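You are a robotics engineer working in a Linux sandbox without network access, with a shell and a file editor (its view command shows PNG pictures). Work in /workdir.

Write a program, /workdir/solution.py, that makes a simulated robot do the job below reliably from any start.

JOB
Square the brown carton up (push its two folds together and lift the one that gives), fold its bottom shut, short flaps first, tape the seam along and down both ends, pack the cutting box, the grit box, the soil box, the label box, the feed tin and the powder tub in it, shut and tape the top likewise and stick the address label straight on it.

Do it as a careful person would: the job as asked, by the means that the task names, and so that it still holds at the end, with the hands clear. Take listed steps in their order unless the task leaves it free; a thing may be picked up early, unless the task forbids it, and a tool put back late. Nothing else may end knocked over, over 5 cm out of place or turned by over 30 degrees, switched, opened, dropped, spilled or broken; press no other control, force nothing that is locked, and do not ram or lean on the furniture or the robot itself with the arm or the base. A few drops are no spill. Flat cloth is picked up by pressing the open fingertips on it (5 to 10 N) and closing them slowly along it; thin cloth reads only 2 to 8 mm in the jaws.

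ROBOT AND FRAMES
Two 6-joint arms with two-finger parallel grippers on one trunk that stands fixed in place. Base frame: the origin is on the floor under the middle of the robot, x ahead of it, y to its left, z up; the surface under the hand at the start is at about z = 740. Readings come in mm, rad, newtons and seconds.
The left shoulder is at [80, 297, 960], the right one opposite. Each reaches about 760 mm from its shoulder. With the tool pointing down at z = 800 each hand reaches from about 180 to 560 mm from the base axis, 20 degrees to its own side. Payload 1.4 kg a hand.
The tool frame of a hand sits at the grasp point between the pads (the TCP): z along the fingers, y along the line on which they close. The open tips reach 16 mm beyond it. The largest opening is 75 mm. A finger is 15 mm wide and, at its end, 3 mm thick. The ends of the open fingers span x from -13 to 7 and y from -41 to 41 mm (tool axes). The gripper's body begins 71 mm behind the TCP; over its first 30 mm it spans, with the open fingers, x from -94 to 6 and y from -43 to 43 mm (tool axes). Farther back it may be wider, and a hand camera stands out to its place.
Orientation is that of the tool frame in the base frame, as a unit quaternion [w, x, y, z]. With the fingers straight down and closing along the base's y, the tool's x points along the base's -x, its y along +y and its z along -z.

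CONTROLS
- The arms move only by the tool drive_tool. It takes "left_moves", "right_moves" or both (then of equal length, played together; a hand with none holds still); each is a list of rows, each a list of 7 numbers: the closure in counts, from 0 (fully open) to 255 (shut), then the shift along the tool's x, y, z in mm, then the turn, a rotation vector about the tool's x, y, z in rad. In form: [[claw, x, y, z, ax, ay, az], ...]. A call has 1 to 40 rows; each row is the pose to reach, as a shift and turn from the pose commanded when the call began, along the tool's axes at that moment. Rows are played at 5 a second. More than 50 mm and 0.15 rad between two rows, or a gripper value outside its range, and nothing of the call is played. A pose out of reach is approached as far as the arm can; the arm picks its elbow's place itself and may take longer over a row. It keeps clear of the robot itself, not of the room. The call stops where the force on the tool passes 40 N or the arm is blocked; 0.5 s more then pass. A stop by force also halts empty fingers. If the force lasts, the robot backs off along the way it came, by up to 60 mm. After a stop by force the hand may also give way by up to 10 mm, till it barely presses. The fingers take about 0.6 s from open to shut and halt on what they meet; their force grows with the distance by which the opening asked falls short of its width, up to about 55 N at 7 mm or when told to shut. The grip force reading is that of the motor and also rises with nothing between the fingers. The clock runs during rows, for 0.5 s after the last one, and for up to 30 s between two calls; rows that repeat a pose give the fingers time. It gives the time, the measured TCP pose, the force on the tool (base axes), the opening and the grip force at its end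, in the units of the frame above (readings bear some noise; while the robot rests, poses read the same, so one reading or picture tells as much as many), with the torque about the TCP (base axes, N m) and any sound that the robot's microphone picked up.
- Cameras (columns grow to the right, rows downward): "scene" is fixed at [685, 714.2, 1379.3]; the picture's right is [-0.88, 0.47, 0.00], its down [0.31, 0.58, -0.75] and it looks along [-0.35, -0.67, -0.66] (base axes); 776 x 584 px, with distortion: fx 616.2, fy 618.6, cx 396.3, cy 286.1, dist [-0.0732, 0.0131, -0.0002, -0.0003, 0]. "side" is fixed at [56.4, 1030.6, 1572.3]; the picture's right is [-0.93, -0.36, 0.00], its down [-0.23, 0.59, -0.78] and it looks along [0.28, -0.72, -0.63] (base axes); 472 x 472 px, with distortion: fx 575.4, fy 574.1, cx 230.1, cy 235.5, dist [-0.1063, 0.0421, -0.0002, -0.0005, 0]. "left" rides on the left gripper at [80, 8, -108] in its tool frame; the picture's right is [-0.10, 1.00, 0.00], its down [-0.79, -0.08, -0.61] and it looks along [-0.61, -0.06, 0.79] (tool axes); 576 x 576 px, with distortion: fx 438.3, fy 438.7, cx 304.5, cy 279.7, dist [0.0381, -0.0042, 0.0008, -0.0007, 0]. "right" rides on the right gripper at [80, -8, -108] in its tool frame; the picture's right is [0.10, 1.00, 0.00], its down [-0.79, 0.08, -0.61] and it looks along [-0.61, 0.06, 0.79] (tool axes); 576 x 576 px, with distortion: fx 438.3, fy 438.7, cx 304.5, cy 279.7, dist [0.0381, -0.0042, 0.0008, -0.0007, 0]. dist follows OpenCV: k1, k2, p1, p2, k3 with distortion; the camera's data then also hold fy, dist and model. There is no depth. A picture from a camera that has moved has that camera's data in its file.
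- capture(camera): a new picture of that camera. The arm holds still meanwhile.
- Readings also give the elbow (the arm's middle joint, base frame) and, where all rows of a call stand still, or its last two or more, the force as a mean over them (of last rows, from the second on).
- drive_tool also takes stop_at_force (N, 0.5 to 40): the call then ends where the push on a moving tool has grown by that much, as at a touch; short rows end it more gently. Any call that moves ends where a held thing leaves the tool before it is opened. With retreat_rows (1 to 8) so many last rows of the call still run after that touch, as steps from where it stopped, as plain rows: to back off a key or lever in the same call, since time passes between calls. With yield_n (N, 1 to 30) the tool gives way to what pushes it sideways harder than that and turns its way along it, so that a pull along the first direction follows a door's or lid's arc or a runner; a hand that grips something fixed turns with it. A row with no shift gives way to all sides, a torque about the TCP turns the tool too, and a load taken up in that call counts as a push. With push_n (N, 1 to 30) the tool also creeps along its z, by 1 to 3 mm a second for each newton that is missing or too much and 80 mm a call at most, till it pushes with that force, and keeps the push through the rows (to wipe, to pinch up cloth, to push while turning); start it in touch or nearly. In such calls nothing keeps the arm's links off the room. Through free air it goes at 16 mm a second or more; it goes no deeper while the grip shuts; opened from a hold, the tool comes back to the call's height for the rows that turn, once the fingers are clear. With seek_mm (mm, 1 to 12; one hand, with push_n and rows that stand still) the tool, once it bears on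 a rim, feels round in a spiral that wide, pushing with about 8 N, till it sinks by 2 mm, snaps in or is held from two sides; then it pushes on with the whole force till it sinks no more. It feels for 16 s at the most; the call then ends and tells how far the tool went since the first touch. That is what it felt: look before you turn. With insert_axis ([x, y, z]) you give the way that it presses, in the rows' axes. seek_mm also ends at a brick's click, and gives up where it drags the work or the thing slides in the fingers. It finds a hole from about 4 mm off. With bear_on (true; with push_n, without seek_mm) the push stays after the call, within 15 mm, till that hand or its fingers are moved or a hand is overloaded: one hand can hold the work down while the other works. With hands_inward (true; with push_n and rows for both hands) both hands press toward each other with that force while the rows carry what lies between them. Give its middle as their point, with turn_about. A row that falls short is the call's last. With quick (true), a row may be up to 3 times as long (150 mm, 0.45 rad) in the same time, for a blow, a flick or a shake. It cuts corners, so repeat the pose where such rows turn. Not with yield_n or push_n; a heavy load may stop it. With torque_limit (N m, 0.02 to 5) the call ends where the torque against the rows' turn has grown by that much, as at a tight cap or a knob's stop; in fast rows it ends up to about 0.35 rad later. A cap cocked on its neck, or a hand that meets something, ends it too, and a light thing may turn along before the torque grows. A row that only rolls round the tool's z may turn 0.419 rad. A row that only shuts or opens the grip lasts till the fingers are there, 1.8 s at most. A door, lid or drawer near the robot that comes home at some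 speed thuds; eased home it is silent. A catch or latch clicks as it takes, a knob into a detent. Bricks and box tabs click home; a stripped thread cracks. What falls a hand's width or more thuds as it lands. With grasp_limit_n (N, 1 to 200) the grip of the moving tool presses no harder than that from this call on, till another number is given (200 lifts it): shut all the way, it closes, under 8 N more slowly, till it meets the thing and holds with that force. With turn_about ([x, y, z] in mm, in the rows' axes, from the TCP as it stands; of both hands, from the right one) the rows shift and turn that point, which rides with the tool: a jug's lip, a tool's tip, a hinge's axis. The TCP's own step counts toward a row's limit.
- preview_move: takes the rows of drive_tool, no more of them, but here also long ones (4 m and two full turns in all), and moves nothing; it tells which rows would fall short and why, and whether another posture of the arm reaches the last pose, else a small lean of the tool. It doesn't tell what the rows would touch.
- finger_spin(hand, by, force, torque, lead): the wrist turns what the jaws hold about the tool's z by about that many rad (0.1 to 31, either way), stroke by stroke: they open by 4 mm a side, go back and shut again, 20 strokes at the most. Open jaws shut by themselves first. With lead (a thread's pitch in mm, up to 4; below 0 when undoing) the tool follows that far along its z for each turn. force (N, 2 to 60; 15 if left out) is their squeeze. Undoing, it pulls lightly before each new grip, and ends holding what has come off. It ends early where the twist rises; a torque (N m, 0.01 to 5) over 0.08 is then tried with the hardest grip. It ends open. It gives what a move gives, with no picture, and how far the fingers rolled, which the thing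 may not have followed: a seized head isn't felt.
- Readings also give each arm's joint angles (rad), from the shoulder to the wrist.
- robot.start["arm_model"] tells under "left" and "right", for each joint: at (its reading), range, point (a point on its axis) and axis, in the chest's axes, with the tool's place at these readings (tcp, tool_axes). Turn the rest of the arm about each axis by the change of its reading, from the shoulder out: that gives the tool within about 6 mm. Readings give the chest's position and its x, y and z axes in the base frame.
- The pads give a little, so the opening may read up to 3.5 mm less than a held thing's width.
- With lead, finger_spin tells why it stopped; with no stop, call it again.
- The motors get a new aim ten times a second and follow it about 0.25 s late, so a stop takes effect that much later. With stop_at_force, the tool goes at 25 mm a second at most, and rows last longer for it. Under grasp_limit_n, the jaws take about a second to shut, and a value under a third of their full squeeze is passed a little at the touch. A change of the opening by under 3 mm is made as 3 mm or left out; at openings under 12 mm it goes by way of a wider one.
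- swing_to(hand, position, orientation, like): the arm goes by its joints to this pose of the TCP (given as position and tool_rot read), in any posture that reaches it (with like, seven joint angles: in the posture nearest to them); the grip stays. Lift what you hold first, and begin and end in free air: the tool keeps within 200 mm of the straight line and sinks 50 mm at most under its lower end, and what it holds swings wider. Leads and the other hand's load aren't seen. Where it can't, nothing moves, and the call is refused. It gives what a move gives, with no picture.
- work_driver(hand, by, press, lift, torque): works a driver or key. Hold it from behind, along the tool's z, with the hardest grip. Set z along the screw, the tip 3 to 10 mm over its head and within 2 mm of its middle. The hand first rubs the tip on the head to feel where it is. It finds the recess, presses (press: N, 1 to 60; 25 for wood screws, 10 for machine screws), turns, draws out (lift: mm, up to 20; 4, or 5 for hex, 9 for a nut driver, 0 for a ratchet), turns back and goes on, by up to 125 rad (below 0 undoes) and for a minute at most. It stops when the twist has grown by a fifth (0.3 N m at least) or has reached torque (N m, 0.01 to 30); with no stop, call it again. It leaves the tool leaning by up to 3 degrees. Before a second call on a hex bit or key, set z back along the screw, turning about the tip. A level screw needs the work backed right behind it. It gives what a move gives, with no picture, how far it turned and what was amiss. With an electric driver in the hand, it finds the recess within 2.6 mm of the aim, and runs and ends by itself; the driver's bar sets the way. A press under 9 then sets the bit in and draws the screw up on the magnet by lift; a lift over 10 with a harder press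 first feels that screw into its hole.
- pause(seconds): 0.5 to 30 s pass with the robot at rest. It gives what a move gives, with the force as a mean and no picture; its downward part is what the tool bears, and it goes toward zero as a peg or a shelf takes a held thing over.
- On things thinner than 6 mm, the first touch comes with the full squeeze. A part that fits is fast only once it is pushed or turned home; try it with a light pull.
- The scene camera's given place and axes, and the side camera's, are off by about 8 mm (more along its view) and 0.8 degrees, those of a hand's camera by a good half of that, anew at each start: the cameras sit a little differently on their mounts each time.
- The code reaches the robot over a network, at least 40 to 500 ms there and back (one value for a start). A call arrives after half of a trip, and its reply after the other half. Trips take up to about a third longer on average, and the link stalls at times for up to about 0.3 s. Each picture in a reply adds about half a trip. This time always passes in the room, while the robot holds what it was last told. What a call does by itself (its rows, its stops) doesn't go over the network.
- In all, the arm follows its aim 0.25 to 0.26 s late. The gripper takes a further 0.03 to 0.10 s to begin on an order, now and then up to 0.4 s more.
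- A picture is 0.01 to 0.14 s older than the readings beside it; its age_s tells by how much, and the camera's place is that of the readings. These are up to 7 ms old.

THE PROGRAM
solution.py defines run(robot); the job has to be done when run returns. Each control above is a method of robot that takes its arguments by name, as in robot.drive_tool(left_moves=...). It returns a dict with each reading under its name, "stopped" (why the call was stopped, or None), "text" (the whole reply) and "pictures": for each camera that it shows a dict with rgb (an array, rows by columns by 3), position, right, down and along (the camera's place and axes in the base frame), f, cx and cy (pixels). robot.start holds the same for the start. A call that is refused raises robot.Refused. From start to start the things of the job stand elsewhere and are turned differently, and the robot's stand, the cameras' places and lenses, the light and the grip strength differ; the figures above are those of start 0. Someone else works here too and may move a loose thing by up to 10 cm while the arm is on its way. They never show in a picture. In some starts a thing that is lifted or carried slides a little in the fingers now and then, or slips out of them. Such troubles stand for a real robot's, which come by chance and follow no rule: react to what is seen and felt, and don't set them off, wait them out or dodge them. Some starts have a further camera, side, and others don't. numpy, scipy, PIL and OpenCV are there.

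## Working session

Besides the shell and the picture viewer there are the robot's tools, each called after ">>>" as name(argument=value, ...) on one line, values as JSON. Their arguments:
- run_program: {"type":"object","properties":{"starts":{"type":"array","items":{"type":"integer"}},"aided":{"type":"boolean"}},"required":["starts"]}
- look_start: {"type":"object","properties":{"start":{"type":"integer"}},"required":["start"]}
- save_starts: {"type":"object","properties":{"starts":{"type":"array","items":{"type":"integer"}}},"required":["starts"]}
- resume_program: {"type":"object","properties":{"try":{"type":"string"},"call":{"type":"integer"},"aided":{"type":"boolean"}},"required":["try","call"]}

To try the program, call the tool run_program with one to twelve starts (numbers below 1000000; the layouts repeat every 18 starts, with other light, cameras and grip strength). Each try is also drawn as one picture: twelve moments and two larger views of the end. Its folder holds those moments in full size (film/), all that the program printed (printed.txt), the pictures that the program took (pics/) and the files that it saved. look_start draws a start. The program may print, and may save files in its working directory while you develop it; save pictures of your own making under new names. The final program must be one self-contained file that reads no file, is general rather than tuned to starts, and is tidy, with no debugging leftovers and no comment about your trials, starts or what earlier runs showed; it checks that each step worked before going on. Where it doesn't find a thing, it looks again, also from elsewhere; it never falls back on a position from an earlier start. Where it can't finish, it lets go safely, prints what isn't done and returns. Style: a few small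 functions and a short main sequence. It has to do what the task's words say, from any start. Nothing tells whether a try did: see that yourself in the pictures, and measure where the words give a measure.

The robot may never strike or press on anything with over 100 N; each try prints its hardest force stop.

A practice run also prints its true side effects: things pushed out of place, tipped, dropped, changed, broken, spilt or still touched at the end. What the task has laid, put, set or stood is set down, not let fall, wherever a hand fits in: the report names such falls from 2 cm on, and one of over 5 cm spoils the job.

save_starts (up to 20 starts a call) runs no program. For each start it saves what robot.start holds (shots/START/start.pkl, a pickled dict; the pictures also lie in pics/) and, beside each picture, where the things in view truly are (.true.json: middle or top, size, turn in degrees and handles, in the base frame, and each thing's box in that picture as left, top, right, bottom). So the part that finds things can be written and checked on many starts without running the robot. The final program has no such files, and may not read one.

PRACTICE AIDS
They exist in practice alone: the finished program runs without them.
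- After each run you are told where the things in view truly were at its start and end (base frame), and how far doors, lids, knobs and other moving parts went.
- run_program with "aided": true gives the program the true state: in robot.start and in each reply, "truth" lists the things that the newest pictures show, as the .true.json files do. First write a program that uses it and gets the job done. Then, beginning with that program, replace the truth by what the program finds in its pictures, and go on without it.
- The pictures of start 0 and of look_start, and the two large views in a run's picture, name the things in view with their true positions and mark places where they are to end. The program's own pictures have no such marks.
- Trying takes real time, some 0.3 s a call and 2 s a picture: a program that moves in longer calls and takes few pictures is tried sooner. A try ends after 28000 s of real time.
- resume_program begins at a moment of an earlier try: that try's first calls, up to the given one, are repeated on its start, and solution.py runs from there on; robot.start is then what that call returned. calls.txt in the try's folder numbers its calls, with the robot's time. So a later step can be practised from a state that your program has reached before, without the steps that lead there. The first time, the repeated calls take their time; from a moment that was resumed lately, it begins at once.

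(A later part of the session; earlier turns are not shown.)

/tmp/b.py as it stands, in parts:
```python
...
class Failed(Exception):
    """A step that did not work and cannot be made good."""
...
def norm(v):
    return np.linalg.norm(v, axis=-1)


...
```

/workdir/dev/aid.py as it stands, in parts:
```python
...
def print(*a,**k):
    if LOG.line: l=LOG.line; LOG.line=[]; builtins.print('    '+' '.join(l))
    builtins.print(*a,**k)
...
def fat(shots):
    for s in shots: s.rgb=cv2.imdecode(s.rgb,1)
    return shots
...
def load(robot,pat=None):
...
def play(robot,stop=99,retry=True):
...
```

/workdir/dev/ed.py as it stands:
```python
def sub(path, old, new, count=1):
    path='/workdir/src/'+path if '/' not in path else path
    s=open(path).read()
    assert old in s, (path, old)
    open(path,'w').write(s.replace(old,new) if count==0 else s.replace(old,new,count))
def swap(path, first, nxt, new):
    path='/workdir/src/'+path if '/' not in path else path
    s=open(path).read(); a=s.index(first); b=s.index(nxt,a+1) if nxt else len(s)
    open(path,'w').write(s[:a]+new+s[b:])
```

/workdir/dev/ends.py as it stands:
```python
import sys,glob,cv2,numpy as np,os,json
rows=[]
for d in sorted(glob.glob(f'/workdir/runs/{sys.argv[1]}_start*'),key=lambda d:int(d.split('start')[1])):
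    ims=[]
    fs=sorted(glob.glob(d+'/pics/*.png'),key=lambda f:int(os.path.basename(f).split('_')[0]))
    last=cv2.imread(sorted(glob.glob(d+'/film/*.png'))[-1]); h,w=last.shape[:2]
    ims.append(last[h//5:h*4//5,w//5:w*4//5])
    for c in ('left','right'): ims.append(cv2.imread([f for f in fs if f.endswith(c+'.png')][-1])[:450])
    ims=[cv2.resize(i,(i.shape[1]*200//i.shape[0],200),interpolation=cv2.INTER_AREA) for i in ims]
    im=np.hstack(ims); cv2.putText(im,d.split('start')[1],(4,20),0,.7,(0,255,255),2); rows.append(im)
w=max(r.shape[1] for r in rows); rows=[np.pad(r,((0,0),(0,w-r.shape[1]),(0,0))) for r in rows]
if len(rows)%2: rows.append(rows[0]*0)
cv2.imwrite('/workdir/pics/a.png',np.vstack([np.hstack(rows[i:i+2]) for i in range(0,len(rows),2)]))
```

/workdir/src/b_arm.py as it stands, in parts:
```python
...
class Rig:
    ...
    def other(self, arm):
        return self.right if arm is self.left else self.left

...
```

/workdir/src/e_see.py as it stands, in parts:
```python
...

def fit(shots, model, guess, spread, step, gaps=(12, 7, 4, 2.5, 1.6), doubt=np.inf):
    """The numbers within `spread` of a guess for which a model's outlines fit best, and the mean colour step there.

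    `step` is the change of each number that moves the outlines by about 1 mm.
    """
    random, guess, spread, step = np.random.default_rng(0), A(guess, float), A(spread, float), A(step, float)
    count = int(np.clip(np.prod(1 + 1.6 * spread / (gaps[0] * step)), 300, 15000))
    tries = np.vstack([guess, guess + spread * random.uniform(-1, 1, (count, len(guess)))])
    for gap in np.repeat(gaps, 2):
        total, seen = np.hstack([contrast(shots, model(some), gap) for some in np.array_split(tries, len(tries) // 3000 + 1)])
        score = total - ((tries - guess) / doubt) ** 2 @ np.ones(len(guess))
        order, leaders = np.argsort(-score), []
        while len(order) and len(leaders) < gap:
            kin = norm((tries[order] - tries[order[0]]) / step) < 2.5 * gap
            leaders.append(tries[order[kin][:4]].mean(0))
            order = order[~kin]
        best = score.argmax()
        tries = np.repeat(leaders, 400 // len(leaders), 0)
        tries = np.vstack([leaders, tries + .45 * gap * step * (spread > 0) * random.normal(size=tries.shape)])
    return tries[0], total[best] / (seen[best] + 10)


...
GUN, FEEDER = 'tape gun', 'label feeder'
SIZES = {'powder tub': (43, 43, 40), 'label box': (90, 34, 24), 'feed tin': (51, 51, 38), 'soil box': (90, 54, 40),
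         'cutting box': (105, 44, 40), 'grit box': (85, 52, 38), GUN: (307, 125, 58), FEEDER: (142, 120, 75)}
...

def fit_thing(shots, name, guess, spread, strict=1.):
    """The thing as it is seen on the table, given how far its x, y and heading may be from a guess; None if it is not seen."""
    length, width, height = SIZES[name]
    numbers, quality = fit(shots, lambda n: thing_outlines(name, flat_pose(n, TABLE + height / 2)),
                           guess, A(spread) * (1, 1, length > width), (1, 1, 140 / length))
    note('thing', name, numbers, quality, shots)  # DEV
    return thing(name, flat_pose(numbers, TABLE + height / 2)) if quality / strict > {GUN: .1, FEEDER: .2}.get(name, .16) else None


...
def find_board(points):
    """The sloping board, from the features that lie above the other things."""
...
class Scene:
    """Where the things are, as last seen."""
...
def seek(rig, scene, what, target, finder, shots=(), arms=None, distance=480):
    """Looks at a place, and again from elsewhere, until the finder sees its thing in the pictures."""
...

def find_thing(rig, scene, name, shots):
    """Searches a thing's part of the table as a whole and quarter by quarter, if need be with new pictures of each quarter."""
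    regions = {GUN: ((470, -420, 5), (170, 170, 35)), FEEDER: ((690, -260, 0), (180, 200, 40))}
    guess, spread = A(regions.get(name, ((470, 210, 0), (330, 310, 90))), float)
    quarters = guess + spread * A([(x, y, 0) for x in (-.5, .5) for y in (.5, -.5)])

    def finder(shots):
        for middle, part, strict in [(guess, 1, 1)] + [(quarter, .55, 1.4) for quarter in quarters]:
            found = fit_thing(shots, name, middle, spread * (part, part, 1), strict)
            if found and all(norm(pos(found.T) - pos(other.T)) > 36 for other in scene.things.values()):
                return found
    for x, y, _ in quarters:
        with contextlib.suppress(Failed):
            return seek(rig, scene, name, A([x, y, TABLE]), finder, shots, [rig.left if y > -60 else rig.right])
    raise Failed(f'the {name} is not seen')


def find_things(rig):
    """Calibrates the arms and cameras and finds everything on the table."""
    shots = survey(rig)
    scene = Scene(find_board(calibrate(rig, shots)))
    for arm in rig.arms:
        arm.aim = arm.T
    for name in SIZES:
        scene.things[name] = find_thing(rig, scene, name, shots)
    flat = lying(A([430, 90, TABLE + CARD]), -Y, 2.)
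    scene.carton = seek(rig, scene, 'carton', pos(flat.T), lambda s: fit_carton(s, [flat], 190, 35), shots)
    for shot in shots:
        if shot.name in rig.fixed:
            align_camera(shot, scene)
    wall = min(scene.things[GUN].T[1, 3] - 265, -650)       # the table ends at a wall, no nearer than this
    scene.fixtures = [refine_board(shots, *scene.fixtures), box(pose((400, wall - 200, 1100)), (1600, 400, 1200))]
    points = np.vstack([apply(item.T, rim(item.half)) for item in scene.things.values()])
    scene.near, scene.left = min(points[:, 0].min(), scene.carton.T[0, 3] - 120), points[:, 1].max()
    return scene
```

```bash
cd /workdir/dev; cat > /tmp/e.py <<'E'
from ed import *
sub('e_see.py',"gaps=(12, 7, 4, 2.5, 1.6), doubt=np.inf):","gaps=(12, 7, 4, 2.5, 1.6), doubt=np.inf, plenty=np.inf):")
sub('e_see.py',"""    `step` is the change of each number that moves the outlines by about 1 mm.
""","""    `step` is the change of each number that moves the outlines by about 1 mm. More than `plenty` points in view count little.
""")
sub('e_see.py',"score = total - ((tries","score = total / (1 + seen / plenty) - ((tries")
sub('e_see.py',"def fit_thing(shots, name, guess, spread, strict=1.):","def fit_thing(shots, name, guess, spread, strict=1., plenty=np.inf):")
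sub('e_see.py',"(1, 1, 140 / length))","(1, 1, 140 / length), plenty=plenty)")
E
PYTHONPATH=. python3 /tmp/e.py; cat > /tmp/s96.py <<'E'
from lib import *
import sys
shots,pts,truth=pickle.load(open('/workdir/dev/survey96.pkl','rb')); fat(shots)
import lib
def nt(k,*a):
    if k=='thing': print(sys.argv[1],a[0],a[1],round(a[2],2))
lib.note=nt
g,sp=A([470,210,0.]),A([330,310,90.]); p=float(sys.argv[1])
for name in ('cutting box','grit box'):
  fit_thing(shots,name,g,sp,plenty=p)
  for q in g+sp*A([(x, y, 0) for x in (-.5, .5) for y in (.5, -.5)]): fit_thing(shots,name,q,sp*(.55,.55,1),plenty=p)
E
for p in 20 50 120; do PYTHONPATH=.:$PYTHONPATH python3 /tmp/s96.py $p > /tmp/o$p.txt & done; wait; cat /tmp/o20.txt /tmp/o50.txt /tmp/o120.txt; nproc
```

```text
20 cutting box [199.7 408.9  83.1] 0.31
20 cutting box [199.8 408.8 -96.8] 0.31
20 cutting box [211.9 223.4   0.4] 0.1
20 cutting box [557.8 211.1 -61.3] 0.07
20 cutting box [564.5 -41.4 -89. ] 0.09
20 grit box [221.6 225.9   1.2] 0.37
20 grit box [221.7 226.    1. ] 0.37
20 grit box [221.5 226.1   1.1] 0.37
20 grit box [570.1 311.1  30.6] 0.1
20 grit box [599.5 -55.8  33. ] 0.24
50 cutting box [199.9 408.9  82.9] 0.31
50 cutting box [199.8 408.8 -96.8] 0.31
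50 cutting box [212.  223.4   0.3] 0.1
50 cutting box [557.9 211.2 -61.3] 0.07
50 cutting box [564.5 -41.8 -88.6] 0.09
50 grit box [221.6 225.9   1.2] 0.37
50 grit box [221.7 226.    1. ] 0.37
50 grit box [221.5 226.1   1.1] 0.37
50 grit box [618.6 316.2 -42.5] 0.11
50 grit box [598.  -54.2  36.8] 0.24
120 cutting box [199.9 409.   82.8] 0.31
120 cutting box [199.7 408.9  82.9] 0.31
120 cutting box [212.  223.4   0.3] 0.1
120 cutting box [558.  211.1 -61.3] 0.07
120 cutting box [571.4 -42.8 -79.1] 0.09
120 grit box [221.6 225.9   1.2] 0.37
120 grit box [221.6 226.    1.2] 0.37
120 grit box [221.5 226.1   1.1] 0.37
120 grit box [567.2 294.9  38.5] 0.12
120 grit box [588.  -50.6 -80.1] 0.22
2
```

```bash
cd /workdir/dev; cat > /tmp/e.py <<'E'
from ed import *
swap('e_see.py',"def find_thing(rig, scene, name, shots):","def find_things(rig):",'''def find_thing(rig, scene, name, shots):
    """Searches a thing's part of the table, if need be with new pictures of each quarter of it."""
    regions = {GUN: ((470, -420, 5), (170, 170, 35)), FEEDER: ((690, -260, 0), (180, 200, 40))}
    guess, spread = regions.get(name, ((480, 200, 0), (320, 300, 90)))

    def finder(shots):
        for strict, plenty in ((1, np.inf), (1.4, 60)):
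            found = fit_thing(shots, name, guess, spread, strict, plenty)
            if found and all(norm(pos(found.T) - pos(other.T)) > 36 for other in scene.things.values()):
                return found
    for x, y in guess[:2] + spread[:2] * A(list(itertools.product((-.5, .5), (.5, -.5)))):
        with contextlib.suppress(Failed):
            return seek(rig, scene, name, A([x, y, TABLE]), finder, shots, [rig.left if y > -60 else rig.right])
    raise Failed(f'the {name} is not seen')


''')
E
PYTHONPATH=. python3 /tmp/e.py; cat > /tmp/s96.py <<'E'
from lib import *
shots,pts,truth=pickle.load(open('/workdir/dev/survey96.pkl','rb')); fat(shots)
import lib
def nt(k,*a):
    if k=='thing': print(a[0],a[1],round(a[2],2))
lib.note=nt
scene=Scene(find_board(pts)); rig=Record(left=1,right=2)
for name in SIZES: scene.things[name]=find_thing(rig,scene,name,shots)
E
PYTHONPATH=.:$PYTHONPATH python3 /tmp/s96.py; cd ..; cat > dev/exp.py <<'E'
from lib import *
def run(robot):
    play(robot)
E
python3 dev/build.py; python3 dev/lint.py solution.py; wc -l solution.py; cat src/l_job.py; grep -n "DEV\|note(" solution.py | head; cp solution.py /tmp/solution_v180.py
```

```text
powder tub [526.9 384.5   0. ] 0.41
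label box [415.5 193.8 -28.7] 0.59
feed tin [515.2 159.1   0. ] 0.42
soil box [381.1 349.3  -1.5] 0.54
cutting box [531.8 -14.2   0.2] 0.08
cutting box [199.9 408.9 -97. ] 0.31
grit box [221.7 226.    1.1] 0.37
tape gun [ 345.8 -410.8    9.7] 0.22
label feeder [ 554.1 -209.2    0. ] 0.9
2428 lines
undefined set()
234 functions; longest [(41, 'adjust'), (38, 'route'), (33, 'stand_up'), (31, 'fold_long_flaps'), (28, 'lead_flaps'), (28, 'grasp'), (27, 'tracks'), (27, 'carry')]
lines >140: 24 max 155
[]
2428 solution.py


# ---------------------------------------------------------------- the job

STEPS = (make_room, square_up, stand_on_end, fold_in, seal, turn_over, pack, fold_in, seal, put_gun_back, label_carton)


def clear_hands(rig, scene):
    """Takes both hands off the work, lays the gun down if it is held, and parks the arms."""
    for arm in rig.arms:
        if arm.force.any():
            rig.move({arm: [arm.aim, moved(arm.aim, 30 * Z - 30 * arm.aim[:3, 2])]}, {arm: 0 * Z}, speed=80)
    for arm in rig.arms:
        if arm.held and arm.held.name == GUN and arm.opening > arm.least:
            leave_gun(rig, scene, arm.held.T)
        elif arm.held:
            find_dropped(rig, scene, arm)
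    for arm in rig.arms:
        park(rig, arm, scene.boxes())


def states_of(carton):
    """The states in which a step that was broken off may have left the carton."""
    if abs(carton.T[2, 2]) < .5:
        return [carton] + [carton.but(corner=corner) for corner in (2., 30., 60., 90.) if not carton.flaps.max() > 45]
    shorts, longs = upper_flaps(carton)
    shut = [carton.folded(dict(zip(shorts + longs, (88, 88, *pair)))) for pair in ((45, 0), (0, 45), (45, 45), (90, 90))]
    askew = [carton.but(corner=corner, flaps=(0,) * 8) for corner in (25., 45., 65., 90., 120.) if carton.T[2, 2] > 0]
    return [carton] + shut + askew + [carton.folded({k: 30}) for k in longs]


def persist(rig, scene, step):
    """Does a step; if it fails, clears the hands, looks at the carton and begins it again."""
    for attempt in range(6):
        try:
            if attempt:
                clear_hands(rig, scene)
                see_carton(rig, scene, states_of(scene.carton), corner=10, flaps=15)
            return step(rig, scene)
        except (Failed, ValueError, rig.robot.Refused) as trouble:
            print('Trouble:', trouble)
    raise Failed(f'"{title(step)}" keeps failing')


def title(step):
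    return step.__name__.replace('_', ' ')


def run(robot):
    rig, scene, todo = Rig(robot), None, list(STEPS)
    try:
        scene = find_things(rig)
        while todo:
            persist(rig, scene, todo[0])
            todo.pop(0)
    except (Failed, ValueError, robot.Refused) as trouble:
        print(f'Given up because {trouble}. Not done:', ', '.join(map(title, todo)))
    if scene:
        with contextlib.suppress(Failed, robot.Refused):
            clear_hands(rig, scene)
```

>>> run_program(starts=[1014,2002,30005,400014,55009,7004])

```text
start 1014: the program ran to its end; ended at 1811 s after 879 calls; force stops 2, the hardest at 40 N; side effects: none; picture: runs/180_start1014/film.png
truly, at the start (base frame, mm): brown carton middle [325.0, 15.0, 742.0], turned -90.0 degrees; cutting box middle [208.0, 409.0, 760.0], turned 83.0 degrees; brown carton inside top [280.0, 15.0, 828.0], turned -90.0 degrees; grit box middle [230.0, 225.0, 759.0], turned 0.0 degrees; soil box middle [389.0, 348.0, 760.0], turned 179.0 degrees; label box middle [424.0, 193.0, 752.0], turned 152.0 degrees; feed tin middle [524.0, 159.0, 759.0], turned 12.0 degrees; powder tub middle [535.0, 385.0, 760.0], turned 158.0 degrees; address label middle [550.0, -210.0, 815.0], turned -90.0 degrees; brown carton left bottom flap middle [235.0, 50.0, 749.0], turned to 0.0 degrees (shut 90.0, open 0.0); brown carton front bottom flap middle [231.0, 15.0, 742.0], turned to 0.0 degrees (shut 90.0, open 0.0); brown carton left wall middle [325.0, 50.0, 749.0], turned to 2.0 degrees (shut 90.0, open 0.0); brown carton back bottom flap middle [231.0, -155.0, 752.0], turned to 0.0 degrees (shut 90.0, open 0.0); brown carton back wall middle [325.0, -155.0, 752.0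], turned to 178.0 degrees (shut 90.0, open 0.0); brown carton left top flap middle [415.0, 50.0, 749.0], turned to 0.0 degrees (shut 90.0, open 0.0); brown carton front top flap middle [419.0, 15.0, 742.0], turned to 0.0 degrees (shut 90.0, open 0.0)
truly, at the end (base frame, mm): brown carton middle [466.0, 42.0, 792.0], turned -86.0 degrees; address label middle [421.0, 39.0, 845.0], turned 4.0 degrees; green tape gun middle [358.0, -410.0, 769.0], turned 10.0 degrees; brown carton left top flap middle [374.0, 114.0, 839.0], turned to 90.0 degrees (shut 90.0, open 0.0); brown carton left wall middle [370.0, 157.0, 792.0], turned to 90.1 degrees (shut 90.0, open 0.0); brown carton back top flap middle [336.0, 32.0, 843.0], turned to 89.9 degrees (shut 90.0, open 0.0); brown carton right wall middle [389.0, -86.0, 792.0], turned to 90.1 degrees (shut 90.0, open 0.0); brown carton right top flap middle [386.0, -43.0, 839.0], turned to 90.0 degrees (shut 90.0, open 0.0); brown carton left bottom flap middle [374.0, 114.0, 745.0], turned to 89.7 degrees (shut 90.0, open 0.0); brown carton front top flap middle [423.0, 39.0, 843.0], turned to 90.2 degrees (shut 90.0, open 0.0); brown carton back wall middle [293.0, 29.0, 792.0], turned to 89.9 degrees (shut 90.0, open 0.0); brown carton back bottom flap middle [336.0, 32.0, 742.0], turned to 90.0 degrees (shut 90.0, open 0.0)
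truly, parts that move: brown carton left bottom flap turns from 90 (shut) to 0 (open) degrees: 0 at the start, 0 to 157.3 on the way, 89.7 at the end; brown carton front bottom flap turns from 90 (shut) to 0 (open) degrees: 0 at the start, -3.5 to 90.4 on the way, 90 at the end; brown carton left wall turns from 90 (shut) to 0 (open) degrees: 2 at the start, 2 to 135 on the way, 90.1 at the end; brown carton back bottom flap turns from 90 (shut) to 0 (open) degrees: 0 at the start, -1.7 to 90.4 on the way, 90 at the end; brown carton back wall turns from 90 (shut) to 0 (open) degrees: 178 at the start, 45 to 178 on the way, 89.9 at the end; brown carton left top flap turns from 90 (shut) to 0 (open) degrees: 0 at the start, -1.5 to 126.2 on the way, 90 at the end; brown carton front top flap turns from 90 (shut) to 0 (open) degrees: 0 at the start, -0.4 to 90.3 on the way, 90.2 at the end; brown carton back top flap turns from 90 (shut) to 0 (open) degrees: 0 at the start, -20.7 to 90.3 on the way, 89.9 at the end
Trouble: a long flap is not down
Trouble: a long flap is not down
Trouble: a long flap is not down
Trouble: a long flap is not down
Trouble: a flap does not give

start 2002: the program ran to its end; ended at 1581 s after 646 calls; force stops 0; side effects: none; picture: runs/180_start2002/film.png
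truly, at the start (base frame, mm): brown carton middle [427.0, -56.0, 742.0], turned -83.0 degrees; cutting box middle [509.0, 241.0, 760.0], turned 22.0 degrees; brown carton inside top [383.0, -62.0, 828.0], turned -83.0 degrees; grit box middle [430.0, 145.0, 759.0], turned 157.0 degrees; soil box middle [635.0, 305.0, 760.0], turned -121.0 degrees; label box middle [516.0, 332.0, 752.0], turned -4.0 degrees; feed tin middle [683.0, 80.0, 759.0], turned 33.0 degrees; powder tub middle [594.0, 162.0, 760.0], turned 90.0 degrees; address label middle [814.0, -263.0, 815.0], turned -83.0 degrees; brown carton front bottom flap middle [334.0, -68.0, 742.0], turned to 0.0 degrees (shut 90.0, open 0.0); brown carton left bottom flap middle [333.0, -33.0, 749.0], turned to 0.0 degrees (shut 90.0, open 0.0); brown carton left wall middle [422.0, -21.0, 749.0], turned to 2.0 degrees (shut 90.0, open 0.0); brown carton back bottom flap middle [356.0, -237.0, 752.0], turned to 0.0 degrees (shut 90.0, open 0.0); brown carton back wall middle [449.0, -225.0, 752.0], turned to 178.0 degrees (shut 90.0, open 0.0); brown carton right bottom flap middle [364.0, -271.0, 745.0], turned to -0.0 degrees (shut 90.0, open 0.0); brown carton left top flap middle [512.0, -10.0, 749.0], turned to 0.0 degrees (shut 90.0, open 0.0)
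truly, at the end (base frame, mm): address label middle [814.0, -263.0, 815.0], turned -83.0 degrees; green tape gun middle [517.0, -480.0, 769.0], turned 40.0 degrees
truly, parts that move: brown carton front bottom flap turns from 90 (shut) to 0 (open) degrees: 0 at the start, -8.6 to 90.5 on the way, 90.1 at the end; brown carton left bottom flap turns from 90 (shut) to 0 (open) degrees: 0 at the start, 0 to 158.1 on the way, 89.8 at the end; brown carton left wall turns from 90 (shut) to 0 (open) degrees: 2 at the start, 2 to 101.2 on the way, 89.4 at the end; brown carton back bottom flap turns from 90 (shut) to 0 (open) degrees: 0 at the start, -6.3 to 90.5 on the way, 90 at the end; brown carton back wall turns from 90 (shut) to 0 (open) degrees: 178 at the start, 45 to 178 on the way, 90.7 at the end; brown carton right bottom flap turns from 90 (shut) to 0 (open) degrees: -0 at the start, -0 to 150.2 on the way, 89.8 at the end; brown carton left top flap turns from 90 (shut) to 0 (open) degrees: 0 at the start, -1.5 to 126.2 on the way, 90 at the end; brown carton right wall turns from 90 (shut) to 0 (open) degrees: 2 at the start, 2 to 135 on the way, 89.4 at the end
Trouble: the carton is not where it was seen
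Trouble: the carton is not seen
Trouble: the carton is not seen
Trouble: the carton is not seen
Trouble: the carton is not seen
Trouble: the carton is not seen
Given up because "seal" keeps failing. Not done: seal, put gun back, label carton

start 30005: the program ran to its end; ended at 1509 s after 851 calls; force stops 0; side effects: none; picture: runs/180_start30005/film.png
truly, at the start (base frame, mm): brown carton middle [415.0, 95.0, 742.0], turned -90.0 degrees; cutting box middle [236.0, 433.0, 760.0], turned -103.0 degrees; brown carton inside top [370.0, 96.0, 828.0], turned -90.0 degrees; grit box middle [309.0, 307.0, 759.0], turned -97.0 degrees; soil box middle [366.0, 438.0, 760.0], turned 56.0 degrees; label box middle [417.0, 323.0, 752.0], turned 128.0 degrees; feed tin middle [512.0, 347.0, 759.0], turned -120.0 degrees; powder tub middle [513.0, 461.0, 760.0], turned 161.0 degrees; address label middle [667.0, -128.0, 815.0], turned -83.0 degrees; brown carton front bottom flap middle [321.0, 96.0, 742.0], turned to 0.0 degrees (shut 90.0, open 0.0); brown carton back bottom flap middle [320.0, -74.0, 752.0], turned to 0.0 degrees (shut 90.0, open 0.0); brown carton left bottom flap middle [325.0, 131.0, 749.0], turned to 0.0 degrees (shut 90.0, open 0.0); brown carton back wall middle [414.0, -74.0, 752.0], turned to 178.0 degrees (shut 90.0, open 0.0); brown carton left wall middle [415.0, 131.0, 749.0], turned to 2.0 degrees (shut 90.0, open 0.0); brown carton front top flap middle [509.0, 95.0, 742.0], turned to 0.0 degrees (shut 90.0, open 0.0); brown carton left top flap middle [505.0, 130.0, 749.0], turned to 0.0 degrees (shut 90.0, open 0.0)
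truly, at the end (base frame, mm): brown carton middle [477.0, 96.0, 792.0], turned -74.0 degrees; address label middle [430.0, 86.0, 845.0], turned 17.0 degrees; brown carton left top flap middle [369.0, 149.0, 839.0], turned to 89.8 degrees (shut 90.0, open 0.0); brown carton left wall middle [359.0, 191.0, 792.0], turned to 91.8 degrees (shut 90.0, open 0.0); green tape gun middle [397.0, -304.0, 769.0], turned 17.0 degrees; brown carton back top flap middle [350.0, 65.0, 843.0], turned to 89.9 degrees (shut 90.0, open 0.0); brown carton front top flap middle [435.0, 84.0, 843.0], turned to 90.0 degrees (shut 90.0, open 0.0); brown carton back wall middle [308.0, 53.0, 792.0], turned to 88.2 degrees (shut 90.0, open 0.0); brown carton right top flap middle [416.0, -1.0, 839.0], turned to 89.8 degrees (shut 90.0, open 0.0); brown carton right wall middle [426.0, -43.0, 792.0], turned to 91.8 degrees (shut 90.0, open 0.0)
truly, parts that move: brown carton front bottom flap turns from 90 (shut) to 0 (open) degrees: 0 at the start, -1.5 to 90.4 on the way, 90 at the end; brown carton back bottom flap turns from 90 (shut) to 0 (open) degrees: 0 at the start, -1 to 90.4 on the way, 90 at the end; brown carton left bottom flap turns from 90 (shut) to 0 (open) degrees: 0 at the start, 0 to 157.2 on the way, 89.7 at the end; brown carton back wall turns from 90 (shut) to 0 (open) degrees: 178 at the start, 45 to 178 on the way, 88.2 at the end; brown carton left wall turns from 90 (shut) to 0 (open) degrees: 2 at the start, 2 to 135 on the way, 91.8 at the end; brown carton front top flap turns from 90 (shut) to 0 (open) degrees: 0 at the start, -0.5 to 90.3 on the way, 90 at the end; brown carton left top flap turns from 90 (shut) to 0 (open) degrees: 0 at the start, -10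 to 102.3 on the way, 89.8 at the end; brown carton back top flap turns from 90 (shut) to 0 (open) degrees: 0 at the start, 0 to 90.3 on the way, 89.9 at the end

start 400014: the program ran to its end; ended at 1277 s after 656 calls; force stops 1, the hardest at 40 N; side effects: none; picture: runs/180_start400014/film.png
truly, at the start (base frame, mm): brown carton middle [429.0, 21.0, 742.0], turned -90.0 degrees; cutting box middle [272.0, 385.0, 760.0], turned 95.0 degrees; brown carton inside top [384.0, 21.0, 828.0], turned -90.0 degrees; grit box middle [316.0, 240.0, 759.0], turned 174.0 degrees; soil box middle [412.0, 363.0, 760.0], turned -18.0 degrees; label box middle [443.0, 209.0, 752.0], turned 26.0 degrees; feed tin middle [526.0, 367.0, 759.0], turned 14.0 degrees; powder tub middle [561.0, 184.0, 760.0], turned 93.0 degrees; address label middle [611.0, -191.0, 815.0], turned -98.0 degrees; brown carton front bottom flap middle [335.0, 22.0, 742.0], turned to 0.0 degrees (shut 90.0, open 0.0); brown carton left bottom flap middle [339.0, 57.0, 749.0], turned to 0.0 degrees (shut 90.0, open 0.0); brown carton back bottom flap middle [334.0, -148.0, 752.0], turned to 0.0 degrees (shut 90.0, open 0.0); brown carton left wall middle [429.0, 56.0, 749.0], turned to 2.0 degrees (shut 90.0, open 0.0); brown carton right bottom flap middle [338.0, -183.0, 745.0], turned to -0.0 degrees (shut 90.0, open 0.0); brown carton back wall middle [428.0, -149.0, 752.0], turned to 178.0 degrees (shut 90.0, open 0.0); brown carton right wall middle [428.0, -184.0, 745.0], turned to 2.0 degrees (shut 90.0, open 0.0)
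truly, at the end (base frame, mm): brown carton middle [467.0, 83.0, 792.0], turned -79.0 degrees; address label middle [422.0, 77.0, 845.0], turned 12.0 degrees; brown carton left top flap middle [365.0, 147.0, 839.0], turned to 90.0 degrees (shut 90.0, open 0.0); brown carton left wall middle [358.0, 190.0, 792.0], turned to 92.1 degrees (shut 90.0, open 0.0); green tape gun middle [391.0, -444.0, 769.0], turned 21.0 degrees; brown carton back top flap middle [338.0, 65.0, 843.0], turned to 89.9 degrees (shut 90.0, open 0.0); brown carton front top flap middle [425.0, 75.0, 843.0], turned to 90.2 degrees (shut 90.0, open 0.0); brown carton back wall middle [296.0, 57.0, 792.0], turned to 87.9 degrees (shut 90.0, open 0.0); brown carton right wall middle [404.0, -50.0, 792.0], turned to 92.1 degrees (shut 90.0, open 0.0); brown carton right top flap middle [398.0, -7.0, 839.0], turned to 90.0 degrees (shut 90.0, open 0.0)
truly, parts that move: brown carton front bottom flap turns from 90 (shut) to 0 (open) degrees: 0 at the start, -2.6 to 90.4 on the way, 90.1 at the end; brown carton left bottom flap turns from 90 (shut) to 0 (open) degrees: 0 at the start, 0 to 156.2 on the way, 89.7 at the end; brown carton back bottom flap turns from 90 (shut) to 0 (open) degrees: 0 at the start, -1.7 to 90.4 on the way, 90 at the end; brown carton left wall turns from 90 (shut) to 0 (open) degrees: 2 at the start, 2 to 102.6 on the way, 92.1 at the end; brown carton right bottom flap turns from 90 (shut) to 0 (open) degrees: -0 at the start, -0 to 157.8 on the way, 89.7 at the end; brown carton back wall turns from 90 (shut) to 0 (open) degrees: 178 at the start, 45 to 178 on the way, 87.9 at the end; brown carton right wall turns from 90 (shut) to 0 (open) degrees: 2 at the start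, 2 to 135 on the way, 92.1 at the end; brown carton back top flap turns from 90 (shut) to 0 (open) degrees: 0 at the start, -1 to 90.3 on the way, 89.9 at the end

start 55009: the program ran to its end; ended at 1268 s after 701 calls; force stops 0; side effects: none; picture: runs/180_start55009/film.png
truly, at the start (base frame, mm): brown carton middle [340.0, 21.0, 742.0], turned -86.0 degrees; cutting box middle [280.0, 230.0, 760.0], turned -137.0 degrees; brown carton inside top [295.0, 18.0, 828.0], turned -86.0 degrees; grit box middle [399.0, 218.0, 759.0], turned 176.0 degrees; soil box middle [258.0, 367.0, 760.0], turned 91.0 degrees; label box middle [406.0, 402.0, 752.0], turned 10.0 degrees; feed tin middle [525.0, 59.0, 759.0], turned 119.0 degrees; powder tub middle [551.0, -21.0, 760.0], turned -118.0 degrees; address label middle [698.0, -201.0, 815.0], turned -100.0 degrees; brown carton front bottom flap middle [246.0, 15.0, 742.0], turned to 0.0 degrees (shut 90.0, open 0.0); brown carton left bottom flap middle [248.0, 50.0, 749.0], turned to 0.0 degrees (shut 90.0, open 0.0); brown carton left wall middle [337.0, 56.0, 749.0], turned to 2.0 degrees (shut 90.0, open 0.0); brown carton back bottom flap middle [257.0, -155.0, 752.0], turned to 0.0 degrees (shut 90.0, open 0.0); brown carton back wall middle [350.0, -149.0, 752.0], turned to 178.0 degrees (shut 90.0, open 0.0); brown carton front top flap middle [433.0, 27.0, 742.0], turned to 0.0 degrees (shut 90.0, open 0.0); brown carton left top flap middle [427.0, 61.0, 749.0], turned to 0.0 degrees (shut 90.0, open 0.0)
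truly, at the end (base frame, mm): brown carton middle [470.0, 55.0, 792.0], turned -82.0 degrees; address label middle [426.0, 47.0, 845.0], turned 9.0 degrees; brown carton left top flap middle [373.0, 120.0, 839.0], turned to 89.9 degrees (shut 90.0, open 0.0); brown carton left wall middle [366.0, 163.0, 792.0], turned to 89.6 degrees (shut 90.0, open 0.0); brown carton back top flap middle [341.0, 36.0, 843.0], turned to 90.0 degrees (shut 90.0, open 0.0); brown carton right top flap middle [395.0, -36.0, 839.0], turned to 89.9 degrees (shut 90.0, open 0.0); brown carton right wall middle [401.0, -78.0, 792.0], turned to 89.6 degrees (shut 90.0, open 0.0); brown carton front top flap middle [427.0, 49.0, 843.0], turned to 90.2 degrees (shut 90.0, open 0.0); green tape gun middle [510.0, -372.0, 769.0], turned 3.0 degrees; brown carton back wall middle [298.0, 29.0, 792.0], turned to 90.4 degrees (shut 90.0, open 0.0)
truly, parts that move: brown carton front bottom flap turns from 90 (shut) to 0 (open) degrees: 0 at the start, -3.5 to 90.5 on the way, 90 at the end; brown carton left bottom flap turns from 90 (shut) to 0 (open) degrees: 0 at the start, 0 to 153 on the way, 89.7 at the end; brown carton left wall turns from 90 (shut) to 0 (open) degrees: 2 at the start, 2 to 135 on the way, 89.6 at the end; brown carton back bottom flap turns from 90 (shut) to 0 (open) degrees: 0 at the start, -1.5 to 90.5 on the way, 90 at the end; brown carton back wall turns from 90 (shut) to 0 (open) degrees: 178 at the start, 45 to 178 on the way, 90.4 at the end; brown carton front top flap turns from 90 (shut) to 0 (open) degrees: 0 at the start, -0.9 to 90.3 on the way, 90.2 at the end; brown carton left top flap turns from 90 (shut) to 0 (open) degrees: 0 at the start, -6.9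 to 112.8 on the way, 89.9 at the end; brown carton back top flap turns from 90 (shut) to 0 (open) degrees: 0 at the start, -0.1 to 90.3 on the way, 90 at the end

start 7004: the program ran to its end; ended at 1348 s after 630 calls; force stops 0; side effects: none; picture: runs/180_start7004/film.png
truly, at the start (base frame, mm): brown carton middle [325.0, -85.0, 742.0], turned -90.0 degrees; cutting box middle [264.0, 311.0, 760.0], turned -105.0 degrees; brown carton inside top [280.0, -85.0, 828.0], turned -90.0 degrees; grit box middle [262.0, 190.0, 759.0], turned -96.0 degrees; soil box middle [526.0, 287.0, 760.0], turned 19.0 degrees; label box middle [384.0, 205.0, 752.0], turned 173.0 degrees; feed tin middle [393.0, 319.0, 759.0], turned 40.0 degrees; powder tub middle [513.0, 77.0, 760.0], turned 65.0 degrees; address label middle [550.0, -310.0, 815.0], turned -90.0 degrees; brown carton left bottom flap middle [235.0, -50.0, 749.0], turned to 0.0 degrees (shut 90.0, open 0.0); brown carton front bottom flap middle [231.0, -85.0, 742.0], turned to 0.0 degrees (shut 90.0, open 0.0); brown carton left wall middle [325.0, -50.0, 749.0], turned to 2.0 degrees (shut 90.0, open 0.0); brown carton left top flap middle [415.0, -50.0, 749.0], turned to 0.0 degrees (shut 90.0, open 0.0); brown carton front top flap middle [419.0, -85.0, 742.0], turned to 0.0 degrees (shut 90.0, open 0.0); brown carton back bottom flap middle [231.0, -255.0, 752.0], turned to 0.0 degrees (shut 90.0, open 0.0); brown carton back wall middle [325.0, -255.0, 752.0], turned to 178.0 degrees (shut 90.0, open 0.0)
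truly, at the end (base frame, mm): brown carton middle [467.0, 42.0, 792.0], turned -80.0 degrees; address label middle [425.0, 37.0, 845.0], turned 10.0 degrees; brown carton left top flap middle [366.0, 107.0, 839.0], turned to 89.7 degrees (shut 90.0, open 0.0); brown carton left wall middle [360.0, 150.0, 792.0], turned to 91.7 degrees (shut 90.0, open 0.0); green tape gun middle [361.0, -510.0, 769.0], turned 10.0 degrees; brown carton right top flap middle [396.0, -48.0, 839.0], turned to 89.7 degrees (shut 90.0, open 0.0); brown carton right wall middle [402.0, -90.0, 792.0], turned to 91.7 degrees (shut 90.0, open 0.0); brown carton back top flap middle [338.0, 25.0, 843.0], turned to 89.8 degrees (shut 90.0, open 0.0); brown carton front top flap middle [425.0, 35.0, 843.0], turned to 90.0 degrees (shut 90.0, open 0.0); brown carton back wall middle [295.0, 17.0, 792.0], turned to 88.3 degrees (shut 90.0, open 0.0); label feeder middle [576.0, -310.0, 777.0], turned -90.0 degrees
truly, parts that move: brown carton left bottom flap turns from 90 (shut) to 0 (open) degrees: 0 at the start, 0 to 154.6 on the way, 89.7 at the end; brown carton front bottom flap turns from 90 (shut) to 0 (open) degrees: 0 at the start, -0.9 to 90.4 on the way, 90.2 at the end; brown carton left wall turns from 90 (shut) to 0 (open) degrees: 2 at the start, 2 to 100.5 on the way, 91.7 at the end; brown carton left top flap turns from 90 (shut) to 0 (open) degrees: 0 at the start, -0.3 to 126 on the way, 89.7 at the end; brown carton front top flap turns from 90 (shut) to 0 (open) degrees: 0 at the start, -0.2 to 90.3 on the way, 90 at the end; brown carton back bottom flap turns from 90 (shut) to 0 (open) degrees: 0 at the start, -0.6 to 90.4 on the way, 90 at the end; brown carton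 back wall turns from 90 (shut) to 0 (open) degrees: 178 at the start, 45 to 178 on the way, 88.3 at the end; brown carton back top flap turns from 90 (shut) to 0 (open) degrees: 0 at the start, 0 to 90.3 on the way, 89.8 at the end
```

```bash
cd /workdir; python3 dev/ends.py 180; grep -v drive_tool runs/180_start2002/calls.txt | tail -90 | tr '\n' ';' | sed 's/ capture//g'; ls runs/180_start2002/pics/*.png | tail -100 | xargs -n1 basename | tr '\n' ' '
```

```text
363 681.8 s;364 681.9 s;365 682.0 s;368 690.2 s;389 727.3 s;391 730.2 s;392 730.4 s;393 730.5 s;396 737.9 s;414 771.0 s;416 773.9 s;417 774.0 s;418 774.1 s;421 782.0 s;440 817.5 s;442 820.4 s;443 820.5 s;444 820.6 s;456 845.8 s pause;459 852.6 s;461 856.4 s;462 856.5 s;463 856.6 s;487 899.5 s;488 899.6 s;489 899.7 s;491 907.5 s;498 914.8 s;501 923.6 s;531 972.6 s;548 1009.3 s;550 1012.2 s;551 1012.4 s;552 1012.5 s;554 1044.5 s;556 1045.8 s;557 1045.9 s;558 1046.0 s;560 1078.9 s;562 1082.7 s;563 1082.8 s;564 1082.9 s;568 1124.4 s;570 1127.3 s;571 1127.4 s;572 1127.5 s;574 1159.4 s;576 1160.7 s;577 1160.8 s;578 1160.9 s;580 1193.8 s;582 1197.3 s;583 1197.5 s;584 1197.6 s;588 1239.2 s;590 1242.1 s;591 1242.2 s;592 1242.3 s;594 1274.2 s;596 1275.5 s;597 1275.6 s;598 1275.8 s;600 1308.6 s;602 1312.3 s;603 1312.4 s;604 1312.5 s;608 1354.3 s;610 1357.2 s;611 1357.3 s;612 1357.5 s;614 1389.3 s;616 1390.7 s;617 1390.8 s;618 1390.9 s;620 1423.8 s;622 1427.4 s;623 1427.5 s;624 1427.6 s;628 1469.1 s;630 1472.1 s;631 1472.2 s;632 1472.3 s;634 1504.2 s;636 1505.5 s;637 1505.6 s;638 1505.8 s;640 1538.6 s;642 1542.2 s;643 1542.4 s;644 1542.5 s;343_left.png 345_right.png 346_scene.png 347_side.png 350_left.png 371_left.png 373_right.png 374_scene.png 375_side.png 378_left.png 399_left.png 401_right.png 402_scene.png 403_side.png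 406_left.png 428_left.png 430_right.png 431_scene.png 432_side.png 435_left.png 454_left.png 456_right.png 457_scene.png 458_side.png 461_left.png 481_left.png 483_right.png 484_scene.png 485_side.png 500_left.png 502_right.png 503_scene.png 504_side.png 528_right.png 529_scene.png 530_side.png 532_right.png 539_right.png 542_right.png 573_right.png 591_left.png 593_right.png 594_scene.png 595_side.png 597_left.png 599_right.png 600_scene.png 601_side.png 603_left.png 605_right.png 606_scene.png 607_side.png 611_left.png 613_right.png 614_scene.png 615_side.png 617_left.png 619_right.png 620_scene.png 621_side.png 623_left.png 625_right.png 626_scene.png 627_side.png 631_left.png 633_right.png 634_scene.png 635_side.png 637_left.png 639_right.png 640_scene.png 641_side.png 643_left.png 645_right.png 646_scene.png 647_side.png 651_left.png 653_right.png 654_scene.png 655_side.png 657_left.png 659_right.png 660_scene.png 661_side.png 663_left.png 665_right.png 666_scene.png 667_side.png 671_left.png 673_right.png 674_scene.png 675_side.png 677_left.png 679_right.png 680_scene.png 681_side.png 683_left.png 685_right.png 686_scene.png 687_side.png 
```

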